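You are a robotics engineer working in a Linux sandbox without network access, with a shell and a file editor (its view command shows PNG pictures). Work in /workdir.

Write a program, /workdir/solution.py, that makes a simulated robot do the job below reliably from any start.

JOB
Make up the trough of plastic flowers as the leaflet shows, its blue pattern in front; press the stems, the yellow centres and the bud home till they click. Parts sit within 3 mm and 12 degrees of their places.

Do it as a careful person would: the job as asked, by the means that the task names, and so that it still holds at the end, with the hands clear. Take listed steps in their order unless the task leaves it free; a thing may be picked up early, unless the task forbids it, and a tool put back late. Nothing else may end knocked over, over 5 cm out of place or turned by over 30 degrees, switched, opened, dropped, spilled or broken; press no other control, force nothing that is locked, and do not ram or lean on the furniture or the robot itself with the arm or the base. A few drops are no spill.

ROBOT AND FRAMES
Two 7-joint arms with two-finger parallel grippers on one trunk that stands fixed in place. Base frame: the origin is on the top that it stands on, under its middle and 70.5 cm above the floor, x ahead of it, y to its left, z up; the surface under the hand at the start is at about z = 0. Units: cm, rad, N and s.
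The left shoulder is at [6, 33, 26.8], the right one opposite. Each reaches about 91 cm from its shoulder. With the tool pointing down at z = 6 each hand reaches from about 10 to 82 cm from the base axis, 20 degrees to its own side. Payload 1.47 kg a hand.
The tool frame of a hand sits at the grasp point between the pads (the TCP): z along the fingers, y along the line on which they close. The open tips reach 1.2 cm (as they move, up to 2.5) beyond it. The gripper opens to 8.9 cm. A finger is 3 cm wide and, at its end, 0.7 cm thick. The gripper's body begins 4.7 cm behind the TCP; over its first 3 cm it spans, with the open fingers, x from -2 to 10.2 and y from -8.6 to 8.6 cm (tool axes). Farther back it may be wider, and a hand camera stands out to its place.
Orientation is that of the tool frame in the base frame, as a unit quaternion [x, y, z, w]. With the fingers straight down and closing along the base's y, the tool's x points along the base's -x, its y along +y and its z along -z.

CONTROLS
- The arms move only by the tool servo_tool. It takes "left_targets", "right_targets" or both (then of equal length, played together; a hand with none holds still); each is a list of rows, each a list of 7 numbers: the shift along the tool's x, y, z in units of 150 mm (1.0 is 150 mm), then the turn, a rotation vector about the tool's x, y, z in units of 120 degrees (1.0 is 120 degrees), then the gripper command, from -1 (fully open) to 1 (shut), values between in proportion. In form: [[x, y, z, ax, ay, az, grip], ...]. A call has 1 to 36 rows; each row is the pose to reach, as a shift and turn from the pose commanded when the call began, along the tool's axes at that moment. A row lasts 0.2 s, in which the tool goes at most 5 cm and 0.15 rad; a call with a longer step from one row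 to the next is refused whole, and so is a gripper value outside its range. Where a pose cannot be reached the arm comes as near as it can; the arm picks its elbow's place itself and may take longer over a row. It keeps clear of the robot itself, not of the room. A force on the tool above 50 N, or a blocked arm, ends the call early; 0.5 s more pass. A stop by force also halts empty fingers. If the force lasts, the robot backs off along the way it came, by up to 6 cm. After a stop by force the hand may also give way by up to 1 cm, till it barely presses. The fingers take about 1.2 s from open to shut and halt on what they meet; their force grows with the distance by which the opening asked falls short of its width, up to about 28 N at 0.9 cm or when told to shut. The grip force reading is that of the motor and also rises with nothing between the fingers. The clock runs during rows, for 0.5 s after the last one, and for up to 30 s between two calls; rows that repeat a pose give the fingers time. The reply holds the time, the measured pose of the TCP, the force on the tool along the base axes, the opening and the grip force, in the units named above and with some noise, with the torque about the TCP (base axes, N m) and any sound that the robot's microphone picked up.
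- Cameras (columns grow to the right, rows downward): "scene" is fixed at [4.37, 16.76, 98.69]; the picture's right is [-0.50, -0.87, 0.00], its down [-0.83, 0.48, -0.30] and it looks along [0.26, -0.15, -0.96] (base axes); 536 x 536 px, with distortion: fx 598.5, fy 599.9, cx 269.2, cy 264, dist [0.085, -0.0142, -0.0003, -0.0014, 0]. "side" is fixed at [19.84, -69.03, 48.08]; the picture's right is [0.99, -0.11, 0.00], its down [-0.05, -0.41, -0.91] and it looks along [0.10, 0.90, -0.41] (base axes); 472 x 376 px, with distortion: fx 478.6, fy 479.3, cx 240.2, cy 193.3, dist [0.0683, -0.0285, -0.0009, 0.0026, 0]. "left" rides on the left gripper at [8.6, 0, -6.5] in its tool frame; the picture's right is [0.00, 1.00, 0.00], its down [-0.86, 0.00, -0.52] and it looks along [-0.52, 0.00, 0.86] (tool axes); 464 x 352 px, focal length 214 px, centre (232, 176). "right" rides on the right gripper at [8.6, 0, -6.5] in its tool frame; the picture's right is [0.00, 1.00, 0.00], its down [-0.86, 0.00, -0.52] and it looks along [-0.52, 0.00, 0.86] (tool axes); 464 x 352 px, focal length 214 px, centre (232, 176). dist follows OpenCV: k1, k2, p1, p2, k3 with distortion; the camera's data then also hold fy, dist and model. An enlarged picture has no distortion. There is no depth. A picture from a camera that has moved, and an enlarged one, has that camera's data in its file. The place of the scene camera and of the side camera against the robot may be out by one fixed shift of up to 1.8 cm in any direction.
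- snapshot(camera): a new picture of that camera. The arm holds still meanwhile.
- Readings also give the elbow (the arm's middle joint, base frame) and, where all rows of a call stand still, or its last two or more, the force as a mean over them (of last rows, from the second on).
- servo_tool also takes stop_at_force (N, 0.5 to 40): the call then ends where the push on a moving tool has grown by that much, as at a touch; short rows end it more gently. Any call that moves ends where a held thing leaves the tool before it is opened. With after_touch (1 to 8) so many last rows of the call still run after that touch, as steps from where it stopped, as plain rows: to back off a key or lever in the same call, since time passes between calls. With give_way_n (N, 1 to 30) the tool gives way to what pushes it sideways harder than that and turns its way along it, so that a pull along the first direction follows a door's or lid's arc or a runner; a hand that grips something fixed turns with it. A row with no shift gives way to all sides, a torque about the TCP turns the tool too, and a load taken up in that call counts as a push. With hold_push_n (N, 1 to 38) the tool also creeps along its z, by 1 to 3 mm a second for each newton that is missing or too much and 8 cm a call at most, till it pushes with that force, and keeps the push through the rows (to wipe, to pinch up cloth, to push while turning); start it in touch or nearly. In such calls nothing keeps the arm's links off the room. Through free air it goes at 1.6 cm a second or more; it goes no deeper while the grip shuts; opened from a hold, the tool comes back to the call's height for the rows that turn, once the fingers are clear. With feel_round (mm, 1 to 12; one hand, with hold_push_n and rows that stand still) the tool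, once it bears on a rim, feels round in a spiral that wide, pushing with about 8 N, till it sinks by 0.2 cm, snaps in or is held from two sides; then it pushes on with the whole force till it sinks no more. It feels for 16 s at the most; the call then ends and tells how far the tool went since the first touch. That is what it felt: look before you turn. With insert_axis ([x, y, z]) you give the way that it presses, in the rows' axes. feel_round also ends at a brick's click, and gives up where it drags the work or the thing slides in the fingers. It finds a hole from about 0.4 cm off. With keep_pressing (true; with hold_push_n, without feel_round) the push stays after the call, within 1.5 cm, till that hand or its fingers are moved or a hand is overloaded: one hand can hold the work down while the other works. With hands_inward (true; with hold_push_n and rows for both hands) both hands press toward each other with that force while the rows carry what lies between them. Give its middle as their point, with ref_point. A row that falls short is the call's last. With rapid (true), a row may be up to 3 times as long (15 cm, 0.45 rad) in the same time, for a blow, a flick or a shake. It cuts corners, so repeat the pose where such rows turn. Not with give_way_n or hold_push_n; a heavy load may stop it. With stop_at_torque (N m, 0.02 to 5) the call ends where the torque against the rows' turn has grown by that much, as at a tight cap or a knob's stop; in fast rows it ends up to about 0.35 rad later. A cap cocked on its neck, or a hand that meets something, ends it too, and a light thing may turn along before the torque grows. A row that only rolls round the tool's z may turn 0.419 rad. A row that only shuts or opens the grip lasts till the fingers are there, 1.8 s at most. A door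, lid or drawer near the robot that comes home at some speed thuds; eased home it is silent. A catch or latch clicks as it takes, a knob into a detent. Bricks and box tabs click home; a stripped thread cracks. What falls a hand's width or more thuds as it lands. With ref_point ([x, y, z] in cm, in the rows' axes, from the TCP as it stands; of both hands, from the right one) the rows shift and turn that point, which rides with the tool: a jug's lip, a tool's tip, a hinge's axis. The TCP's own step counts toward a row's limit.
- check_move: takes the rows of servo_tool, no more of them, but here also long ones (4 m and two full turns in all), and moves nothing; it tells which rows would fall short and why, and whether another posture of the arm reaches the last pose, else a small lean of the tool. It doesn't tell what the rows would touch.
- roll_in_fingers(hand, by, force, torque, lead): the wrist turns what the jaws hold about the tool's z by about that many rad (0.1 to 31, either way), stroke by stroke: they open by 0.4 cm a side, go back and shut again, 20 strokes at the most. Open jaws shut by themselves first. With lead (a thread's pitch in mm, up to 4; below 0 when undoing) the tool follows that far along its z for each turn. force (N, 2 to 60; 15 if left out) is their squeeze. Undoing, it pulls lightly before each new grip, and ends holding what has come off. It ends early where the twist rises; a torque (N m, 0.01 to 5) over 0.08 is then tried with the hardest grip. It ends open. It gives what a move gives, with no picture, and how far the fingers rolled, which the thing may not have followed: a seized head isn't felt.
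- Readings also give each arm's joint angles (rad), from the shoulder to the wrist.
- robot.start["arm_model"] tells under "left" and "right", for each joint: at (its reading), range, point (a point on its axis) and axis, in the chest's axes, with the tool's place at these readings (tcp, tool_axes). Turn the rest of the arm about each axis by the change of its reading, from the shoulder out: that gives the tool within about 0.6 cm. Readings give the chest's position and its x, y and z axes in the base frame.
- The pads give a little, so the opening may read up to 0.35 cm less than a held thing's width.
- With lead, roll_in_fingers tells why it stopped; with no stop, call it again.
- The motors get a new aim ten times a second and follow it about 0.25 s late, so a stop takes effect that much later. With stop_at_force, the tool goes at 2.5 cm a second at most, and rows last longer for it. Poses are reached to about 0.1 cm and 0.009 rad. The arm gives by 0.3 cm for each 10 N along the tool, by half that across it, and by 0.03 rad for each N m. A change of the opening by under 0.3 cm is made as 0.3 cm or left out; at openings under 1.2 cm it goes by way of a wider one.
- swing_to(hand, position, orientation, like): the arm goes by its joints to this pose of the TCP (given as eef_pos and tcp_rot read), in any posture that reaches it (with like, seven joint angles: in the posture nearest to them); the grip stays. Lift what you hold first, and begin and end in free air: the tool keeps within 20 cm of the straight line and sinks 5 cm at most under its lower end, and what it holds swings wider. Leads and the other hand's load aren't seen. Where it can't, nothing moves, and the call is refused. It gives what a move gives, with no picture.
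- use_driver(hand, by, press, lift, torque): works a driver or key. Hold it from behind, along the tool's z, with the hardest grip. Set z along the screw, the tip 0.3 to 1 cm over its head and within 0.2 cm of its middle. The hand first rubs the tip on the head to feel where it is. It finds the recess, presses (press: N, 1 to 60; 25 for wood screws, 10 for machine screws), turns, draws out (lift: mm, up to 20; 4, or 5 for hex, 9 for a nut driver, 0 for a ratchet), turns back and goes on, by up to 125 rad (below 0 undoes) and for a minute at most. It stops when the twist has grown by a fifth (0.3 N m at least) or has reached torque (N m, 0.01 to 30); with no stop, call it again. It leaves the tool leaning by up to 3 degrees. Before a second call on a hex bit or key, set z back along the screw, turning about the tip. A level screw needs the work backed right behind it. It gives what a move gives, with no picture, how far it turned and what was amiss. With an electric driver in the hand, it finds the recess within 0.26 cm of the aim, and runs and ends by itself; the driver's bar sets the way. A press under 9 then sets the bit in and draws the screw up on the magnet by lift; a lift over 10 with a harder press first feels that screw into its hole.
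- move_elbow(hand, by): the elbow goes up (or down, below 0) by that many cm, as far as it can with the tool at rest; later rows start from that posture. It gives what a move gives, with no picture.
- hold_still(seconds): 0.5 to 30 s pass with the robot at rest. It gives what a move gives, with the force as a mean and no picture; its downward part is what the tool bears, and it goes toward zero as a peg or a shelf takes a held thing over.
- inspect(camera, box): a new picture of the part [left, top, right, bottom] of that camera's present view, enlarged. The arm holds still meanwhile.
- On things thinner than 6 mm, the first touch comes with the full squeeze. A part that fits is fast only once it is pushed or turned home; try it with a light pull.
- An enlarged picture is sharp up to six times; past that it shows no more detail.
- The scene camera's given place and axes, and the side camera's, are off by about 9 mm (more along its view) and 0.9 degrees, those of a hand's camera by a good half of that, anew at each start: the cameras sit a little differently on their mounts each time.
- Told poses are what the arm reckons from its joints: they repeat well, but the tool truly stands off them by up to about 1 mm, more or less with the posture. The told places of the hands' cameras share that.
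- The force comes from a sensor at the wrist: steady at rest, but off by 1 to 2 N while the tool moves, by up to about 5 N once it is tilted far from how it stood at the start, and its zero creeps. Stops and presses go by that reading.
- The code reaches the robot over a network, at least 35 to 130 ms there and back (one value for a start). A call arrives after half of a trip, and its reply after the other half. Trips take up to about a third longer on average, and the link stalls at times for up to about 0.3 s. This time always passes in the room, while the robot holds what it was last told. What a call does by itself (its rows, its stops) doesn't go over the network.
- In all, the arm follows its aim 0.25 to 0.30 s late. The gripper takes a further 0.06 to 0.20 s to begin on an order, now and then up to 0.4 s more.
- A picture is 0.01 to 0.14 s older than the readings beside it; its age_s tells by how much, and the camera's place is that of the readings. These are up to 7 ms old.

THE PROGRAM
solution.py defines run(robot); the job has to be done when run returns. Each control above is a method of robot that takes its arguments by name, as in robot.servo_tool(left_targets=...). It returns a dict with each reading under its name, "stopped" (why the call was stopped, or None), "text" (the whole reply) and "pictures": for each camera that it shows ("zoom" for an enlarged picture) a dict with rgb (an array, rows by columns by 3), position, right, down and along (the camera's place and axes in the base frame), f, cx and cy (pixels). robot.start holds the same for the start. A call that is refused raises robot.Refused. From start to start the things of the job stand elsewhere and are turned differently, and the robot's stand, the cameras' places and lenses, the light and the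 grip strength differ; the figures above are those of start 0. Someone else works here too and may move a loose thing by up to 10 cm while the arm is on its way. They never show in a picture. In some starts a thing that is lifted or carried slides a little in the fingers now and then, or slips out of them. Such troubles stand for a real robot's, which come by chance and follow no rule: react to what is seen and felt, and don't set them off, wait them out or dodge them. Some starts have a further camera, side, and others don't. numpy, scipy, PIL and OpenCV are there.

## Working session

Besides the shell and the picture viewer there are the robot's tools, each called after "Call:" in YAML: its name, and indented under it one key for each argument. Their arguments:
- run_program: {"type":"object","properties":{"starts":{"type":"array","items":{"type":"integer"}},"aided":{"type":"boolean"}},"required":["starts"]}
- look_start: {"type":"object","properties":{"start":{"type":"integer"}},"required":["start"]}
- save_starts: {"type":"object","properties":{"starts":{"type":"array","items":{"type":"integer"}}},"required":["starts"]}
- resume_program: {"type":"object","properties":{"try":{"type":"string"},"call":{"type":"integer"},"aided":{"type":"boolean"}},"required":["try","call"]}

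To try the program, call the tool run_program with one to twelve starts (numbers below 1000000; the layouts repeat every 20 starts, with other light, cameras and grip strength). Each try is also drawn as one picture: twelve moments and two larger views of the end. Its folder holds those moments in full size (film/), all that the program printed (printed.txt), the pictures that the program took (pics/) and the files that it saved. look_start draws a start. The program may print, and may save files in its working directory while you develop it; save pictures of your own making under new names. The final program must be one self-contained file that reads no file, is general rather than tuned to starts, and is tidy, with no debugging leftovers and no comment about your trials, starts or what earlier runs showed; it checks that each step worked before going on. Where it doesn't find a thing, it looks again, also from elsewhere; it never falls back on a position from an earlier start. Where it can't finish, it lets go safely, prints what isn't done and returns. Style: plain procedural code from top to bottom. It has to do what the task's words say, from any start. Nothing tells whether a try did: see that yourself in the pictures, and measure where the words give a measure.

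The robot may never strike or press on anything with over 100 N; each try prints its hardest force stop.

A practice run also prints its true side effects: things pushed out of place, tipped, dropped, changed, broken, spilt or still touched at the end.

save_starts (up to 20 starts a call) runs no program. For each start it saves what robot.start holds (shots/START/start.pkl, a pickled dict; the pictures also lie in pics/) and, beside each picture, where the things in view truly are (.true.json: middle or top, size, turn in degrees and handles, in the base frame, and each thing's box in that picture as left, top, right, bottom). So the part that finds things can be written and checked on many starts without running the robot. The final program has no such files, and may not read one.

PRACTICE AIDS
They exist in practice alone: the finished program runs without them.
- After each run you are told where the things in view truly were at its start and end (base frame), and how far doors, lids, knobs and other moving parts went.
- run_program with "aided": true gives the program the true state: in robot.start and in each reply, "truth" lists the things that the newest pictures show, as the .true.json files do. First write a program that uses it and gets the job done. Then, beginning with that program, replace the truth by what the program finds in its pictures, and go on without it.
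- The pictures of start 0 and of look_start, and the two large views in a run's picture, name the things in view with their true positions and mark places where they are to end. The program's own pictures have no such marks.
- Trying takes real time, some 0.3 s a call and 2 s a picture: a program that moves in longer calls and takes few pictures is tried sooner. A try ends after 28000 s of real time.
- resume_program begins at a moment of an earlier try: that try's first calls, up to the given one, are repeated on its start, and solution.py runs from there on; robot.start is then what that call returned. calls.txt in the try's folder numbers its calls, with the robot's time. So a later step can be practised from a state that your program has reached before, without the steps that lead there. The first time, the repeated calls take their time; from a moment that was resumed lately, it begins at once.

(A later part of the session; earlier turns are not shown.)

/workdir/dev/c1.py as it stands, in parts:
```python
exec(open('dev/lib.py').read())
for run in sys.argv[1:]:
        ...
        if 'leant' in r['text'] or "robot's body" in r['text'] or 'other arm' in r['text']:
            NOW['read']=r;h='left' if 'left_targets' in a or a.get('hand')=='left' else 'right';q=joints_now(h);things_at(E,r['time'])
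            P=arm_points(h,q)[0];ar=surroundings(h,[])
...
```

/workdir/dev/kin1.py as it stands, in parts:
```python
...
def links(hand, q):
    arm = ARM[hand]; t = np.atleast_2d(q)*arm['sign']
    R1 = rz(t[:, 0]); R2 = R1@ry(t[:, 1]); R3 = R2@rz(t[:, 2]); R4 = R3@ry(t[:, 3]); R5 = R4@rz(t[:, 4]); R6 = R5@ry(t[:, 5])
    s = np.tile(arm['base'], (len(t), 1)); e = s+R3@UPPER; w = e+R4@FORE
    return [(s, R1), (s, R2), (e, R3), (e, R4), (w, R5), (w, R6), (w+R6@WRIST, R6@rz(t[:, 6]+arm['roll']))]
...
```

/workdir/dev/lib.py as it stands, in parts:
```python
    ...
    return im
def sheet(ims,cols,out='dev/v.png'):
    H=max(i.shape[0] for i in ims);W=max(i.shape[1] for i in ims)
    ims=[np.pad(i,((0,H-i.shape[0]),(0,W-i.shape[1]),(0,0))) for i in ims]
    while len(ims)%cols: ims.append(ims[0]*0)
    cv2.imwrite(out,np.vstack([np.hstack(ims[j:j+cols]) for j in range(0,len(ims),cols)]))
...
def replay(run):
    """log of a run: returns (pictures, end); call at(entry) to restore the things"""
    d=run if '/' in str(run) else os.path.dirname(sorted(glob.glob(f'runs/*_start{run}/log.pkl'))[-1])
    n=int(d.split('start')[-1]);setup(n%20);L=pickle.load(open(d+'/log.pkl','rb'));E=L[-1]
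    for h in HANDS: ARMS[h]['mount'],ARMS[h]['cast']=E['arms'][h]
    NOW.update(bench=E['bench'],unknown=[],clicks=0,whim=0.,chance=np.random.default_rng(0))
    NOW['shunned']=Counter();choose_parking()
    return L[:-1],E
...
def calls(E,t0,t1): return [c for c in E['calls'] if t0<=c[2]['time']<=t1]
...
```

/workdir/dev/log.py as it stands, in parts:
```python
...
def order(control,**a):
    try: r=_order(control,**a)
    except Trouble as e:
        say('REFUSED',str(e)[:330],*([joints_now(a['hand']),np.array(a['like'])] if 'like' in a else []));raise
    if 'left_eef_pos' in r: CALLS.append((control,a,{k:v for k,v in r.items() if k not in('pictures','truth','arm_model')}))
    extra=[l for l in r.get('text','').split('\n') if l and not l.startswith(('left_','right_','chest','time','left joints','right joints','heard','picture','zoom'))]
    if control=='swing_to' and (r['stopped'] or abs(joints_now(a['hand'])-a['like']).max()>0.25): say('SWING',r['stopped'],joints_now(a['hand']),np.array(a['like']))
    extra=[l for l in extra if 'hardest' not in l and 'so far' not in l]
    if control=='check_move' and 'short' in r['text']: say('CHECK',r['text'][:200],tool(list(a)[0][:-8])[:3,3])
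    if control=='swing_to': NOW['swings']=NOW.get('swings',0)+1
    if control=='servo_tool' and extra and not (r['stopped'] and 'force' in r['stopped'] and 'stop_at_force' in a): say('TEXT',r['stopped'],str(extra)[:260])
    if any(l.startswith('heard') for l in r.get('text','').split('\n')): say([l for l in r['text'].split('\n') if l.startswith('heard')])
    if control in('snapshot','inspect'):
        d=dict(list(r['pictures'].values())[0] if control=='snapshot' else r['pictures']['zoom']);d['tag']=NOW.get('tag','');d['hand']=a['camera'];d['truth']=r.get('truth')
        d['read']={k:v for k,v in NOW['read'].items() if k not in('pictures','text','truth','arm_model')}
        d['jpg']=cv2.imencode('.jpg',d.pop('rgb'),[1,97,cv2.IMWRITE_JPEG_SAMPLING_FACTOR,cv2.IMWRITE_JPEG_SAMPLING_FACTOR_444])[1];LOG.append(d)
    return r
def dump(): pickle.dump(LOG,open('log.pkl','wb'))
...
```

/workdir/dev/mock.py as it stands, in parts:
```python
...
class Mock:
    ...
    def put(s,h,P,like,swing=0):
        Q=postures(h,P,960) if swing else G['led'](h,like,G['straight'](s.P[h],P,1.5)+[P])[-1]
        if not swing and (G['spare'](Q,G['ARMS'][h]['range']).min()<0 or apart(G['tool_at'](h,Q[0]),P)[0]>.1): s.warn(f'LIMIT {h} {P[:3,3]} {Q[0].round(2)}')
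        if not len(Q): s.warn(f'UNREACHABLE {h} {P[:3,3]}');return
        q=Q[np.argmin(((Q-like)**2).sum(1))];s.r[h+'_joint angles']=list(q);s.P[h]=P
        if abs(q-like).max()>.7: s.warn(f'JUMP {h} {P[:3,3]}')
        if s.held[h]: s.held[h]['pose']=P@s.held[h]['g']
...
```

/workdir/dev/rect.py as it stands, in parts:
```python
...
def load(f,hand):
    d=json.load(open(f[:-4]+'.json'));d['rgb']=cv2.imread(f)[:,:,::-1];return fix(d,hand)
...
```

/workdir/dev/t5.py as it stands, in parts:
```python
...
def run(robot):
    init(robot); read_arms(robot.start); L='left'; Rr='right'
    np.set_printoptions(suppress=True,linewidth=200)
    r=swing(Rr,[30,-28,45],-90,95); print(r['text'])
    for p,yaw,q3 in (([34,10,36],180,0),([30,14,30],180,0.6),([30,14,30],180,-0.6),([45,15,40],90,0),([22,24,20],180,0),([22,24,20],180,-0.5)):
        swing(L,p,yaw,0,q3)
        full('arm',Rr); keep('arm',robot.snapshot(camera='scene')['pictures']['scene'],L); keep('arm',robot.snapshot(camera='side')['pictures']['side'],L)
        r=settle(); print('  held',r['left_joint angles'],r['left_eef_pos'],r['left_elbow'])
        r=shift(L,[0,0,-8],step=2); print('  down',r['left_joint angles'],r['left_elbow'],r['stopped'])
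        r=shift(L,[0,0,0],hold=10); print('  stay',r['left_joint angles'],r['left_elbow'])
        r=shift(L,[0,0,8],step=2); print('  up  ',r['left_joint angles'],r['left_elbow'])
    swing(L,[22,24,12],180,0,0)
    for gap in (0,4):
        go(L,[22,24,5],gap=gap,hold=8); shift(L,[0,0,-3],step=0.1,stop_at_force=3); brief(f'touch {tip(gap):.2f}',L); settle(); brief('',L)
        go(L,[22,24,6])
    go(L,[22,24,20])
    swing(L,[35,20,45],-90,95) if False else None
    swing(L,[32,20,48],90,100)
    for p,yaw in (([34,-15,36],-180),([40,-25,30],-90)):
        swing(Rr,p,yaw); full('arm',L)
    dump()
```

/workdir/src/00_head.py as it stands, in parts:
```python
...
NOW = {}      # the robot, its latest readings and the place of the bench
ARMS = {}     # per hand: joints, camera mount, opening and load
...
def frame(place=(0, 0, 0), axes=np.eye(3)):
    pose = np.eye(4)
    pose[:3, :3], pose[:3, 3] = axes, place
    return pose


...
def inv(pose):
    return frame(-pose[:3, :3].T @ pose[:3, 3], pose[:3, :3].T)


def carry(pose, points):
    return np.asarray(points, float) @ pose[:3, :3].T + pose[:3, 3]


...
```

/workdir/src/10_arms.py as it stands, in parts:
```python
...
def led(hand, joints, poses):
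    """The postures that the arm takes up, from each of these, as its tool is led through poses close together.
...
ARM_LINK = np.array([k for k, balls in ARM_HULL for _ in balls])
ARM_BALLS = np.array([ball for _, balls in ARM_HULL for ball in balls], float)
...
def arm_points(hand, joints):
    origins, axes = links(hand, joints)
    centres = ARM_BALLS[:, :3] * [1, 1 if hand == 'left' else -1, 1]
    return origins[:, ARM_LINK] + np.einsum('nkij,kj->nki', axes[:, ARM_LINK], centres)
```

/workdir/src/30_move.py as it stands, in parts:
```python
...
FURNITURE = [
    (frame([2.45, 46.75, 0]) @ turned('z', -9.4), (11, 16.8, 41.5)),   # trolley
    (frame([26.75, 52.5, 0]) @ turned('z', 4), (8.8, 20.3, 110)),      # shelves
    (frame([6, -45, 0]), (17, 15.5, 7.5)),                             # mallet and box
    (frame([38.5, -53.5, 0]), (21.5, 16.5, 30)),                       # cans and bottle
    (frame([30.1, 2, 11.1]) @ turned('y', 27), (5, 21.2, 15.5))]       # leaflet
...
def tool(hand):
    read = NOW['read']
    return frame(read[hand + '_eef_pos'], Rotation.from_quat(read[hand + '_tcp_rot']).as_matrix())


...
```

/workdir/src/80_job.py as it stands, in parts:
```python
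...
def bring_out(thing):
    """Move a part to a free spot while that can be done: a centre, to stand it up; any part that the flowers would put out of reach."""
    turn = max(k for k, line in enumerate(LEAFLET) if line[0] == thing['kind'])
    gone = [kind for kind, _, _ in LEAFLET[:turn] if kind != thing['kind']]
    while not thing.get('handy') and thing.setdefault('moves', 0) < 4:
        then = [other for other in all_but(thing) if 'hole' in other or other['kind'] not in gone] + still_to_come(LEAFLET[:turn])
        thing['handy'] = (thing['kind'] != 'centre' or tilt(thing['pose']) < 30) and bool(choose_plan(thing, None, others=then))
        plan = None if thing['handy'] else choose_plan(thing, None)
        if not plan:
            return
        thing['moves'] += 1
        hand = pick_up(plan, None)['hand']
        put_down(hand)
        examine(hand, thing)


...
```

View /workdir/runs/030_start64/film.png

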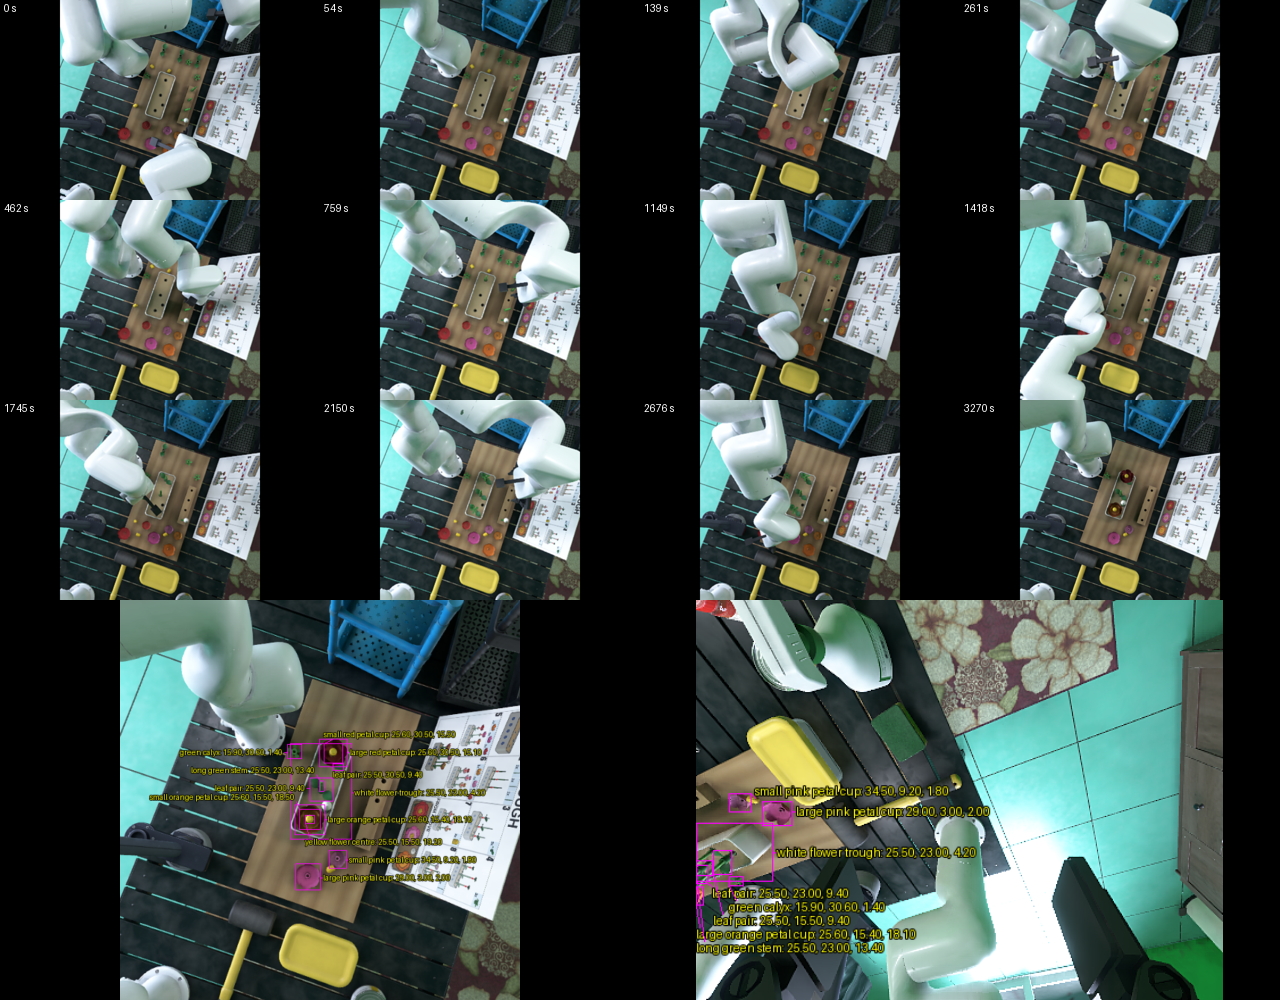

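```bash
cd /workdir && cat > dev/c2.py <<'EOF'
exec(open('dev/lib.py').read())
D=[]
for run in sys.argv[1:]:
    L,E=replay(run);n=run[-3:];prev=None
    for c,a,r in E['calls']:
        if prev is not None and c in('servo_tool','swing_to'):
            h='left' if 'left_targets' in a or a.get('hand')=='left' else 'right'
            q0,q1=np.array(prev[h+'_joint angles']),np.array(r[h+'_joint angles'])
            if c=='servo_tool' and len(a[h+'_targets'])>3 and not r['stopped'] and 'out of reach' not in r['text']:
                NOW['read']=prev;P0=tool(h);Q=np.vstack([q0,led(h,q0,[P0@frame(np.array(w[:3])*15,Rotation.from_rotvec(np.array(w[3:6])*120,degrees=True).as_matrix()) for w in a[h+'_targets']])[:,0],q1])
                if abs(Q[-2]-q1).max()>.25: Q=np.linspace(q0,q1,12)
            else: Q=np.linspace(q0,q1,4)
            D.append(dict(n=n,t=r['time'],h=h,Q=Q,bench=E['bench'],lean=[l for l in r['text'].split('\n') if 'leant' in l],signs=ARMS[h]['signs'],P=arm_points(h,Q)))
        prev=r
pickle.dump(D,open('/tmp/arms.pkl','wb'))
EOF
python dev/c2.py runs/030_start*; python - <<'EOF'
exec(open('dev/lib.py').read())
D=pickle.load(open('/tmp/arms.pkl','rb'));out=[]
for d in D:
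    if d['h']!='left': continue
    pose,half=FURNITURE[0];p=carry(inv(d['bench']@pose),d['P'].reshape(-1,3)).reshape(d['P'].shape)
    g=np.linalg.norm(np.maximum(abs(p)-half,0),axis=2)-ARM_BALLS[:,3];i,j=np.unravel_index(g.argmin(),g.shape)
    if g[i,j]<3.2 or d['lean']: out.append((g[i,j],d['n'],d['t'],j,p[i,j],d['lean']))
seen=set()
for g,n,t,j,p,l in sorted(out,key=lambda o:o[0]):
    key=(n,j,tuple((p/2).round()),bool(l))
    if key in seen: continue
    seen.add(key);print(f'{g:.1f} {n} {t:.0f} ball{j}',(p).round(1),l[0][9:] if l else '')
EOF
```

```text
-0.3 t64 1004 ball27 [ 12.4 -21.   30.6] 
-0.3 t64 629 ball18 [  1.1 -21.1  45.1] 
-0.1 t62 1258 ball13 [ -2.3 -21.1  45.6] 
0.3 t62 997 ball24 [ -6.1 -21.9  28.5] 
0.3 t64 1043 ball18 [ -0.1 -22.5  44.3] 
0.4 t64 1001 ball27 [ 13.7 -21.2  29.2] 
0.4 t64 1180 ball13 [ -9.2 -18.7  47.6] 
0.5 t63 156 ball17 [-13.8 -20.1  46.3] 
0.5 t66 992 ball24 [  5.  -22.1  31.2] 
0.5 t62 1183 ball30 [  6.8 -22.6  21.2] 
0.5 t64 1729 ball24 [ -6.4 -22.1  29.7] 
0.5 t62 1181 ball30 [  6.9 -22.6  23.6] 
0.5 t64 1731 ball24 [ -6.2 -22.1  28.8] 
0.6 t68 1025 ball24 [ -2.1 -22.2  28.8] 
0.6 t62 1001 ball24 [ -6.2 -22.2  29.5] 
0.6 t64 1006 ball27 [  7.7 -22.2  32. ] 
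0.6 t64 908 ball24 [ 10.5 -21.3  44.4] 
0.6 t64 1235 ball24 [ -4.5 -22.2  36.5] 
0.7 t62 1264 ball13 [ -3.1 -21.3  46.4] 
0.8 t66 1231 ball24 [-10.7 -22.4  34.1] 
0.8 t63 147 ball17 [-12.1 -20.7  46.9] 
0.8 t64 1995 ball24 [  7.9 -22.4  33.6] 
0.9 t64 2006 ball24 [ -1.3 -22.5  28.7] 
0.9 t62 1168 ball30 [  7.2 -23.   24.1] 
0.9 t68 1020 ball24 [ -2.1 -22.5  30. ] 
0.9 t63 1371 ball24 [  5.9 -19.6  46.5] 
0.9 t62 1271 ball13 [ -6.8 -19.3  47.9] forearm leant on something, up to 55 N
0.9 t63 153 ball17 [-12.8 -21.4  46.3] 
0.9 t62 1274 ball13 [ -6.8 -19.3  47.9] 
0.9 t61 1213 ball24 [  3.6 -22.5  34.2] 
0.9 t66 236 ball24 [ -6.6 -22.5  30.8] 
1.0 t64 788 ball18 [ -5.1 -21.6  46.6] 
1.0 t64 2009 ball24 [ -1.4 -22.6  29.6] 
1.0 t62 1135 ball24 [ -8.3 -22.6  33.2] 
1.0 t63 1368 ball24 [ 10.6 -19.1  46.8] 
1.1 t63 1386 ball24 [ -2.2 -22.2  43.8] 
1.1 t65 37 ball2 [-10.2 -23.4  26.8] 
1.1 t64 2700 ball24 [  5.  -22.4  43.2] 
1.1 t62 983 ball24 [ -3.1 -22.7  36.3] 
1.1 t68 969 ball18 [ -4.9 -22.8  45.3] 
1.1 t64 1722 ball24 [ -6.1 -22.7  33.8] 
1.1 t64 2703 ball24 [  4.9 -22.5  43.2] 
1.1 t61 967 ball24 [ -6.2 -22.7  28.5] 
1.2 t68 1030 ball24 [ -2.3 -22.8  31.8] 
1.2 t63 145 ball17 [-13.8 -19.5  47.5] 
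1.2 t62 1277 ball13 [ -4.4 -21.   47.4] 
1.2 t61 2565 ball33 [ 11.9 -21.9  44. ] 
1.2 t66 233 ball30 [ -3.6 -23.3  32.9] 
1.2 t66 736 ball24 [  4.3 -22.8  33.2] 
1.2 t67 1392 ball13 [-13.2 -11.5  48.4] 
1.3 t61 155 ball24 [ -9.9 -22.9  32.1] 
1.3 t62 1250 ball13 [ -3.8 -21.4  47.1] 
1.3 t66 751 ball24 [ -6.4 -22.9  28.4] 
1.3 t64 2016 ball24 [ -1.4 -22.9  32.6] 
1.3 t66 231 ball30 [ -1.6 -23.4  30.9] 
1.3 t64 1717 ball24 [ -4.5 -22.9  34.3] 
1.3 t62 1167 ball30 [  7.2 -23.4  24.2] 
1.4 t63 1214 ball24 [  1.  -23.   32.2] 
1.4 t64 1712 ball24 [ -0.7 -23.   37.7] 
1.4 t64 648 ball13 [-14.  -18.3  48.1] 
1.4 t68 984 ball18 [ -4.1 -23.6  44.5] 
1.4 t61 2152 ball24 [  9.  -23.   30.3] 
1.4 t66 731 ball24 [ -4.6 -23.   34.4] 
1.4 t68 1016 ball24 [ -1.6 -23.   35.6] 
1.4 t67 1397 ball13 [-12.1 -12.6  48.9] 
1.5 t71 717 ball4 [-16.2 -21.4  35.6] 
1.5 t60 170 ball3 [-16.4 -21.2  31.2] 
1.5 t62 979 ball24 [ -4.5 -23.1  34.7] 
1.5 t61 972 ball24 [ -6.4 -23.1  29.4] 
1.5 t60 1124 ball2 [-16.6 -21.   26.8] 
1.5 t60 28 ball2 [-16.6 -21.   26.8] 
1.5 t60 1044 ball22 [  0.5 -23.1  40.5] 
1.6 t71 1451 ball3 [-16.5 -21.2  31.2] 
1.6 t66 747 ball24 [ -6.4 -23.2  29.4] 
1.6 t71 28 ball2 [-16.7 -21.1  26.8] 
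1.6 t71 1220 ball2 [-16.8 -20.9  26.8] 
1.6 t67 1014 ball22 [  4.  -23.2  42.3] 
1.6 t68 992 ball18 [ -4.6 -23.4  45.4] 
1.6 t64 797 ball17 [ -5.7 -23.5  45.2] forearm leant on something, up to 21 N
1.6 t64 780 ball16 [-13.  -19.7  48.3] forearm leant on something, up to 6 N
1.7 t68 1017 ball24 [ -2.6 -23.3  34.9] 
1.7 t61 951 ball24 [ -6.  -23.3  33.3] 
1.7 t65 1444 ball7 [-12.  -23.9  42.1] 
1.7 t64 654 ball13 [-12.3 -19.1  48.7] forearm leant on something, up to 43 N
1.7 t66 754 ball30 [  4.4 -23.8  29.5] 
1.7 t68 968 ball18 [ -5.  -23.1  45.9] 
1.8 t61 153 ball24 [ -9.8 -23.4  39.4] 
1.8 t64 593 ball13 [-15.6 -17.8  47.7] 
1.8 t61 2132 ball23 [ 13.  -23.1  41.7] 
1.8 t62 981 ball24 [ -6.2 -23.4  33.3] 
1.8 t64 1299 ball24 [  1.7 -23.4  31.2] 
1.9 t64 1720 ball24 [  4.  -23.5  36.7] 
1.9 t63 140 ball17 [-12.  -21.7  47.6] 
1.9 t65 1622 ball24 [  2.9 -19.4  47.7] 
2.0 t61 1372 ball24 [ -8.4 -23.6  31.3] 
2.0 t64 2705 ball24 [ -5.  -23.4  43.3] 
2.0 t70 1162 ball27 [  4.4 -23.6  24.1] 
2.0 t66 733 ball24 [ -6.3 -23.6  33.2] 
2.0 t64 2632 ball33 [ 11.1 -22.9  44. ] 
2.0 t70 1206 ball13 [-12.7 -13.   49.4] 
2.0 t62 1190 ball30 [ 10.5 -24.1  25.3] 
2.1 t69 1147 ball2 [-15.7 -22.7  26.8] 
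2.1 t70 1160 ball27 [  4.5 -23.7  25.1] 
2.1 t62 1137 ball30 [  1.4 -24.2  28.1] 
2.1 t61 147 ball24 [ -9.9 -23.7  32.4] 
2.1 t66 245 ball24 [ -4.8 -23.7  30.3] 
2.1 t61 1378 ball24 [ -8.5 -23.7  29.1] 
2.1 t64 778 ball13 [-17.3 -16.9  46.7] 
2.2 t61 954 ball24 [  4.  -23.8  36.3] 
2.2 t65 1619 ball24 [  5.6 -19.1  48.1] 
2.2 t61 1380 ball24 [ -8.4 -23.8  28.2] 
2.2 t64 1308 ball24 [  1.4 -23.8  29.2] 
2.2 t64 2729 ball24 [  7.5 -23.8  41.6] 
2.2 t64 652 ball13 [-13.3 -19.2  49. ] 
2.2 t64 793 ball17 [ -6.4 -23.5  46.1] 
2.2 t67 1002 ball21 [-14.2 -18.   47.6] 
2.2 t61 2768 ball33 [ 11.3 -23.1  44.1] 
2.2 t64 659 ball13 [-13.1 -19.3  49. ] 
2.2 t61 2562 ball33 [  4.  -23.1  44. ] 
2.2 t64 1309 ball24 [  1.4 -23.8  28.3] 
2.2 t61 2159 ball24 [ 12.7 -23.6  27.8] 
2.3 t62 1361 ball22 [  5.9 -23.9  36.2] 
2.3 t67 1000 ball22 [-11.4 -17.2  48.6] 
2.3 t66 243 ball24 [ -4.9 -23.9  31.2] 
2.3 t65 2306 ball33 [ 12.9 -23.   44. ] 
2.4 t61 2162 ball24 [ 12.6 -23.8  25.8] 
2.4 t64 2709 ball24 [  7.7 -23.7  43.4] 
2.4 t67 1388 ball13 [-15.1 -11.2  48.8] 
2.4 t69 3611 ball2 [-15.5 -23.3  26.8] 
2.4 t61 2465 ball33 [ 14.5 -22.3  44.1] 
2.4 t64 1232 ball24 [  7.9 -24.   36.4] 
2.4 t67 1400 ball13 [-12.7 -13.4  49.8] 
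2.5 t62 1297 ball24 [ -1.1 -24.1  32.6] 
2.5 t60 1282 ball2 [-15.3 -23.6  26.8] 
2.5 t62 1144 ball30 [  3.  -24.6  28.7] 
2.5 t61 979 ball30 [  4.8 -24.6  41.3] 
2.5 t63 1383 ball24 [  5.  -24.1  41.7] 
2.6 t63 1378 ball24 [  5.1 -24.1  41.8] 
2.6 t70 1147 ball27 [  8.6 -24.2  28.4] 
2.6 t64 2706 ball24 [ -2.1 -24.   43.1] 
2.6 t61 974 ball30 [  4.8 -24.7  33.2] 
2.6 t65 1445 ball7 [ -9.2 -24.9  40.8] 
2.6 t62 1359 ball22 [  5.5 -24.2  37.1] 
2.6 t61 1661 ball24 [  2.3 -23.6  44.5] 
2.6 t62 1191 ball30 [ 11.5 -24.7  25.4] 
2.6 t71 435 ball9 [ -9.3 -24.9  41.6] 
2.6 t71 25 ball2 [-15.4 -23.6  26.8] 
2.7 t63 1381 ball24 [  4.9 -24.3  39.8] 
2.7 t63 1391 ball24 [  5.  -24.   43.6] 
2.7 t70 1149 ball27 [  5.4 -24.3  26.5] 
2.7 t70 1201 ball13 [-12.  -14.4  50.1] 
2.7 t64 1184 ball16 [-12. -21.  49.] 
2.7 t65 1838 ball22 [ -9.  -20.2  48.2] 
2.7 t64 2629 ball33 [  5.9 -23.7  44. ] 
2.7 t65 1820 ball22 [-13.  -20.3  47.9] 
2.7 t64 1186 ball16 [-12.  -21.   49.1] 
2.8 t61 1224 ball22 [ -1.9 -24.2  42.8] 
2.8 t64 1824 ball13 [-17.8 -17.3  47.1] 
2.8 t64 1177 ball14 [-15.  -17.9  49.2] 
2.8 t64 1178 ball14 [-15.  -17.9  49.3] 
2.8 t71 438 ball9 [ -8.  -25.1  40.4] 
2.8 t66 740 ball30 [  4.7 -24.9  33.2] 
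2.8 t62 1240 ball13 [ -5.2 -21.9  48.6] 
2.8 t62 1147 ball30 [  4.6 -24.9  29.2] 
2.9 t62 1151 ball24 [ -3.3 -24.5  35.2] 
2.9 t61 2164 ball24 [ 12.5 -24.3  24.9] 
2.9 t62 1154 ball24 [ -1.6 -24.5  35.8] 
2.9 t62 1159 ball24 [  4.3 -24.5  38.4] 
2.9 t63 2472 ball33 [ 11.8 -23.8  44. ] 
2.9 t62 1149 ball30 [  5.  -25.   29.4] 
2.9 t62 1156 ball24 [  0.4 -24.5  36.7] 
2.9 t61 1035 ball22 [ 12.  -24.4  40.9] 
2.9 t61 2765 ball33 [  6.1 -23.8  44.2] 
2.9 t61 958 ball30 [  4.7 -25.   33.2] 
3.0 t65 36 ball2 [-10.  -25.3  26.8] 
3.0 t68 960 ball30 [  5.1 -25.1  34.1] 
3.0 t65 1447 ball6 [-11.2 -25.3  37.9] 
3.0 t66 253 ball24 [ -5.2 -24.6  38.3] 
3.0 t66 1848 ball33 [ 12.3 -23.9  44.1] 
3.0 t62 812 ball24 [  9.5 -24.   44.5] 
3.1 t66 757 ball30 [  4.7 -25.2  33.2] 
3.1 t68 962 ball30 [  3.5 -25.2  32.1] 
3.1 t64 1192 ball13 [-15.1 -19.3  49.2] 
3.1 t63 1278 ball22 [  3.7 -24.7  39.9] 
3.1 t62 263 ball17 [-10.2 -22.   49. ] 
3.1 t64 576 ball22 [ -7.6 -24.7  41.6] 
3.1 t65 1631 ball23 [ -0.9 -24.2  44.3] 
3.1 t70 1204 ball13 [-10.9 -15.9  50.6] 
3.1 t64 2851 ball24 [  1.1 -21.9  47.6] 
3.1 t64 3092 ball24 [ 12.6 -24.6  28.2] 
5.2 t69 3145 ball2 [-15.1 -26.6  26.8] upper arm leant on something, up to 15 N
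6.8 t69 3151 ball2 [-15.4 -28.3  26.8] upper arm leant on something, up to 23 N
```

```bash
cd /workdir && python - <<'EOF'
exec(open('dev/lib.py').read())
L,E=replay('runs/030_start69')
for c,a,r in calls(E,3125,3160):
    h='left' if 'left_targets' in a or a.get('hand')=='left' else 'right'
    print(round(r['time'],1),c,h,len(a.get(h+'_targets',[])),np.round(r['left_joint angles'],2),np.round(r['left_eef_pos'],1),np.round(r['right_joint angles'],2),np.round(a.get('like',[]),2),[l for l in r['text'].split('\n') if 'leant' in l])
print(ARMS['left']['park'])
D=pickle.load(open('/tmp/arms.pkl','rb'))
pose,half=FURNITURE[0]
edge=np.vstack([np.linspace([-11,-16.8,41.5],[11,-16.8,41.5],45),np.linspace([-11,-16.8,41.5],[-11,0,41.5],35)])
im=np.zeros((900,1800,3),np.uint8)
def px(u,v,k): return (int(300+600*k+u*18),int(600-v*18))
for b in ARM_BALLS[ARM_LINK==3]:
    for k,(i,j) in enumerate(((0,2),(1,2),(0,1))): cv2.circle(im,px(b[i],b[j],k),int(b[3]*18),(80,80,80),1)
C=[];N=[]
for d in D:
    if d['h']!='left': continue
    o,A=links('left',d['Q'][-1:] if d['lean'] else d['Q']);W=carry(d['bench']@pose,edge)
    for oo,AA in zip(o[:,3],A[:,3]):
        p=(W-oo)@AA;g=(cdist(p,ARM_BALLS[ARM_LINK==3,:3])-6).min(1)
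        if g.min()<3:
            (C if d['lean'] else N).append(p[g<3.5])
            if d['lean']: print(d['n'],d['t'],d['lean'][0][-10:],p[g.argmin()].round(1),edge[g.argmin()],'corner',p[0].round(1))
for S,col in((N,(0,200,0)),(C,(0,0,255))):
    for p in np.vstack(S):
        for k,(i,j) in enumerate(((0,2),(1,2),(0,1))): cv2.circle(im,px(p[i],p[j],k),1 if S is N else 2,col,-1)
cv2.imwrite('dev/v.png',im)
EOF
```

```text
3125.0 hold_still right 0 [-1.73 -0.2  -0.05  1.3  -0.01  2.    0.02] [-1.9 67.1 54.6] [ 0.83  0.33 -0.08  1.43  0.28  1.58 -2.24] [] []
3131.3 servo_tool right 28 [-1.73 -0.2  -0.05  1.3  -0.01  2.    0.02] [-1.9 67.1 54.6] [ 0.48 -0.36 -0.41  1.83 -0.04  1.66 -0.54] [] []
3134.3 servo_tool right 12 [-1.73 -0.2  -0.05  1.3  -0.01  2.    0.02] [-1.9 67.1 54.6] [ 0.11 -0.65 -0.29  2.   -0.2   1.72  0.24] [] []
3141.1 servo_tool left 28 [-1.31 -0.18  0.12  1.41 -0.06  2.52 -0.92] [13.2 53.4 50.9] [ 0.11 -0.65 -0.29  2.   -0.2   1.73  0.24] [] []
3145.2 servo_tool left 18 [-1.1  -0.17  0.28  1.45 -0.09  2.85 -1.53] [15.8 43.8 53.9] [ 0.11 -0.65 -0.29  2.   -0.2   1.73  0.24] [] ['the left upper arm leant on something, up to 15 N']
3151.1 servo_tool left 26 [-0.38 -0.66  0.74  2.24  0.63  1.7  -2.52] [27.2  9.3 29.4] [ 0.11 -0.65 -0.29  2.   -0.2   1.73  0.24] [] ['the left upper arm leant on something, up to 23 N']
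3151.9 servo_tool left 1 [-0.39 -0.65  0.74  2.24  0.61  1.69 -2.52] [27.8 10.  29.2] [ 0.11 -0.65 -0.29  2.   -0.2   1.72  0.24] [] []
3153.0 servo_tool left 1 [-0.4  -0.66  0.76  2.24  0.61  1.69 -2.53] [27.7 10.  29.1] [ 0.11 -0.65 -0.29  2.   -0.2   1.73  0.24] [] []
3154.0 hold_still right 0 [-0.4  -0.66  0.76  2.24  0.61  1.69 -2.54] [27.7 10.  29.1] [ 0.11 -0.65 -0.29  2.   -0.2   1.73  0.24] [] []
3155.7 servo_tool left 5 [-0.44 -0.74  0.48  2.38  0.42  1.74 -2.82] [27.7 23.  29. ] [ 0.11 -0.65 -0.29  2.   -0.19  1.73  0.24] [] []
3156.7 hold_still right 0 [-0.44 -0.74  0.48  2.38  0.42  1.74 -2.82] [27.7 23.  29. ] [ 0.11 -0.65 -0.29  2.   -0.19  1.72  0.24] [] []
3158.7 servo_tool left 6 [-0.55 -0.1   0.66  1.92  0.22  1.58 -2.63] [43.8 22.9 29.2] [ 0.11 -0.65 -0.29  2.   -0.2   1.72  0.24] [] []
3159.7 hold_still right 0 [-0.55 -0.1   0.66  1.92  0.22  1.58 -2.63] [43.8 23.  29.2] [ 0.11 -0.65 -0.29  2.   -0.2   1.73  0.24] [] []
[-1.8 -0.2 -0.   1.3 -0.   2.  -0. ]
t62 1270.9 up to 55 N [ 4.4 11.3 -0.2] [ -7.  -16.8  41.5] corner [ 6.4  9.8 -3.3]
t64 653.7 up to 43 N [ 0.3 11.4  5.4] [-11.  -16.8  41.5] corner [ 0.3 11.4  5.4]
t64 654.7  up to 8 N [-0.1 11.6  6. ] [-11.  -16.8  41.5] corner [-0.1 11.6  6. ]
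t64 780.1  up to 6 N [-5.   9.2  9.3] [-11.  -16.8  41.5] corner [-5.   9.2  9.3]
t64 797.0 up to 21 N [-10.    8.2  12.6] [ -5.5 -16.8  41.5] corner [-5.6  9.8  9.7]
t64 799.3 up to 57 N [-9.5  9.1 12.7] [ -6.  -16.8  41.5] corner [-5.5 10.4 10. ]
```

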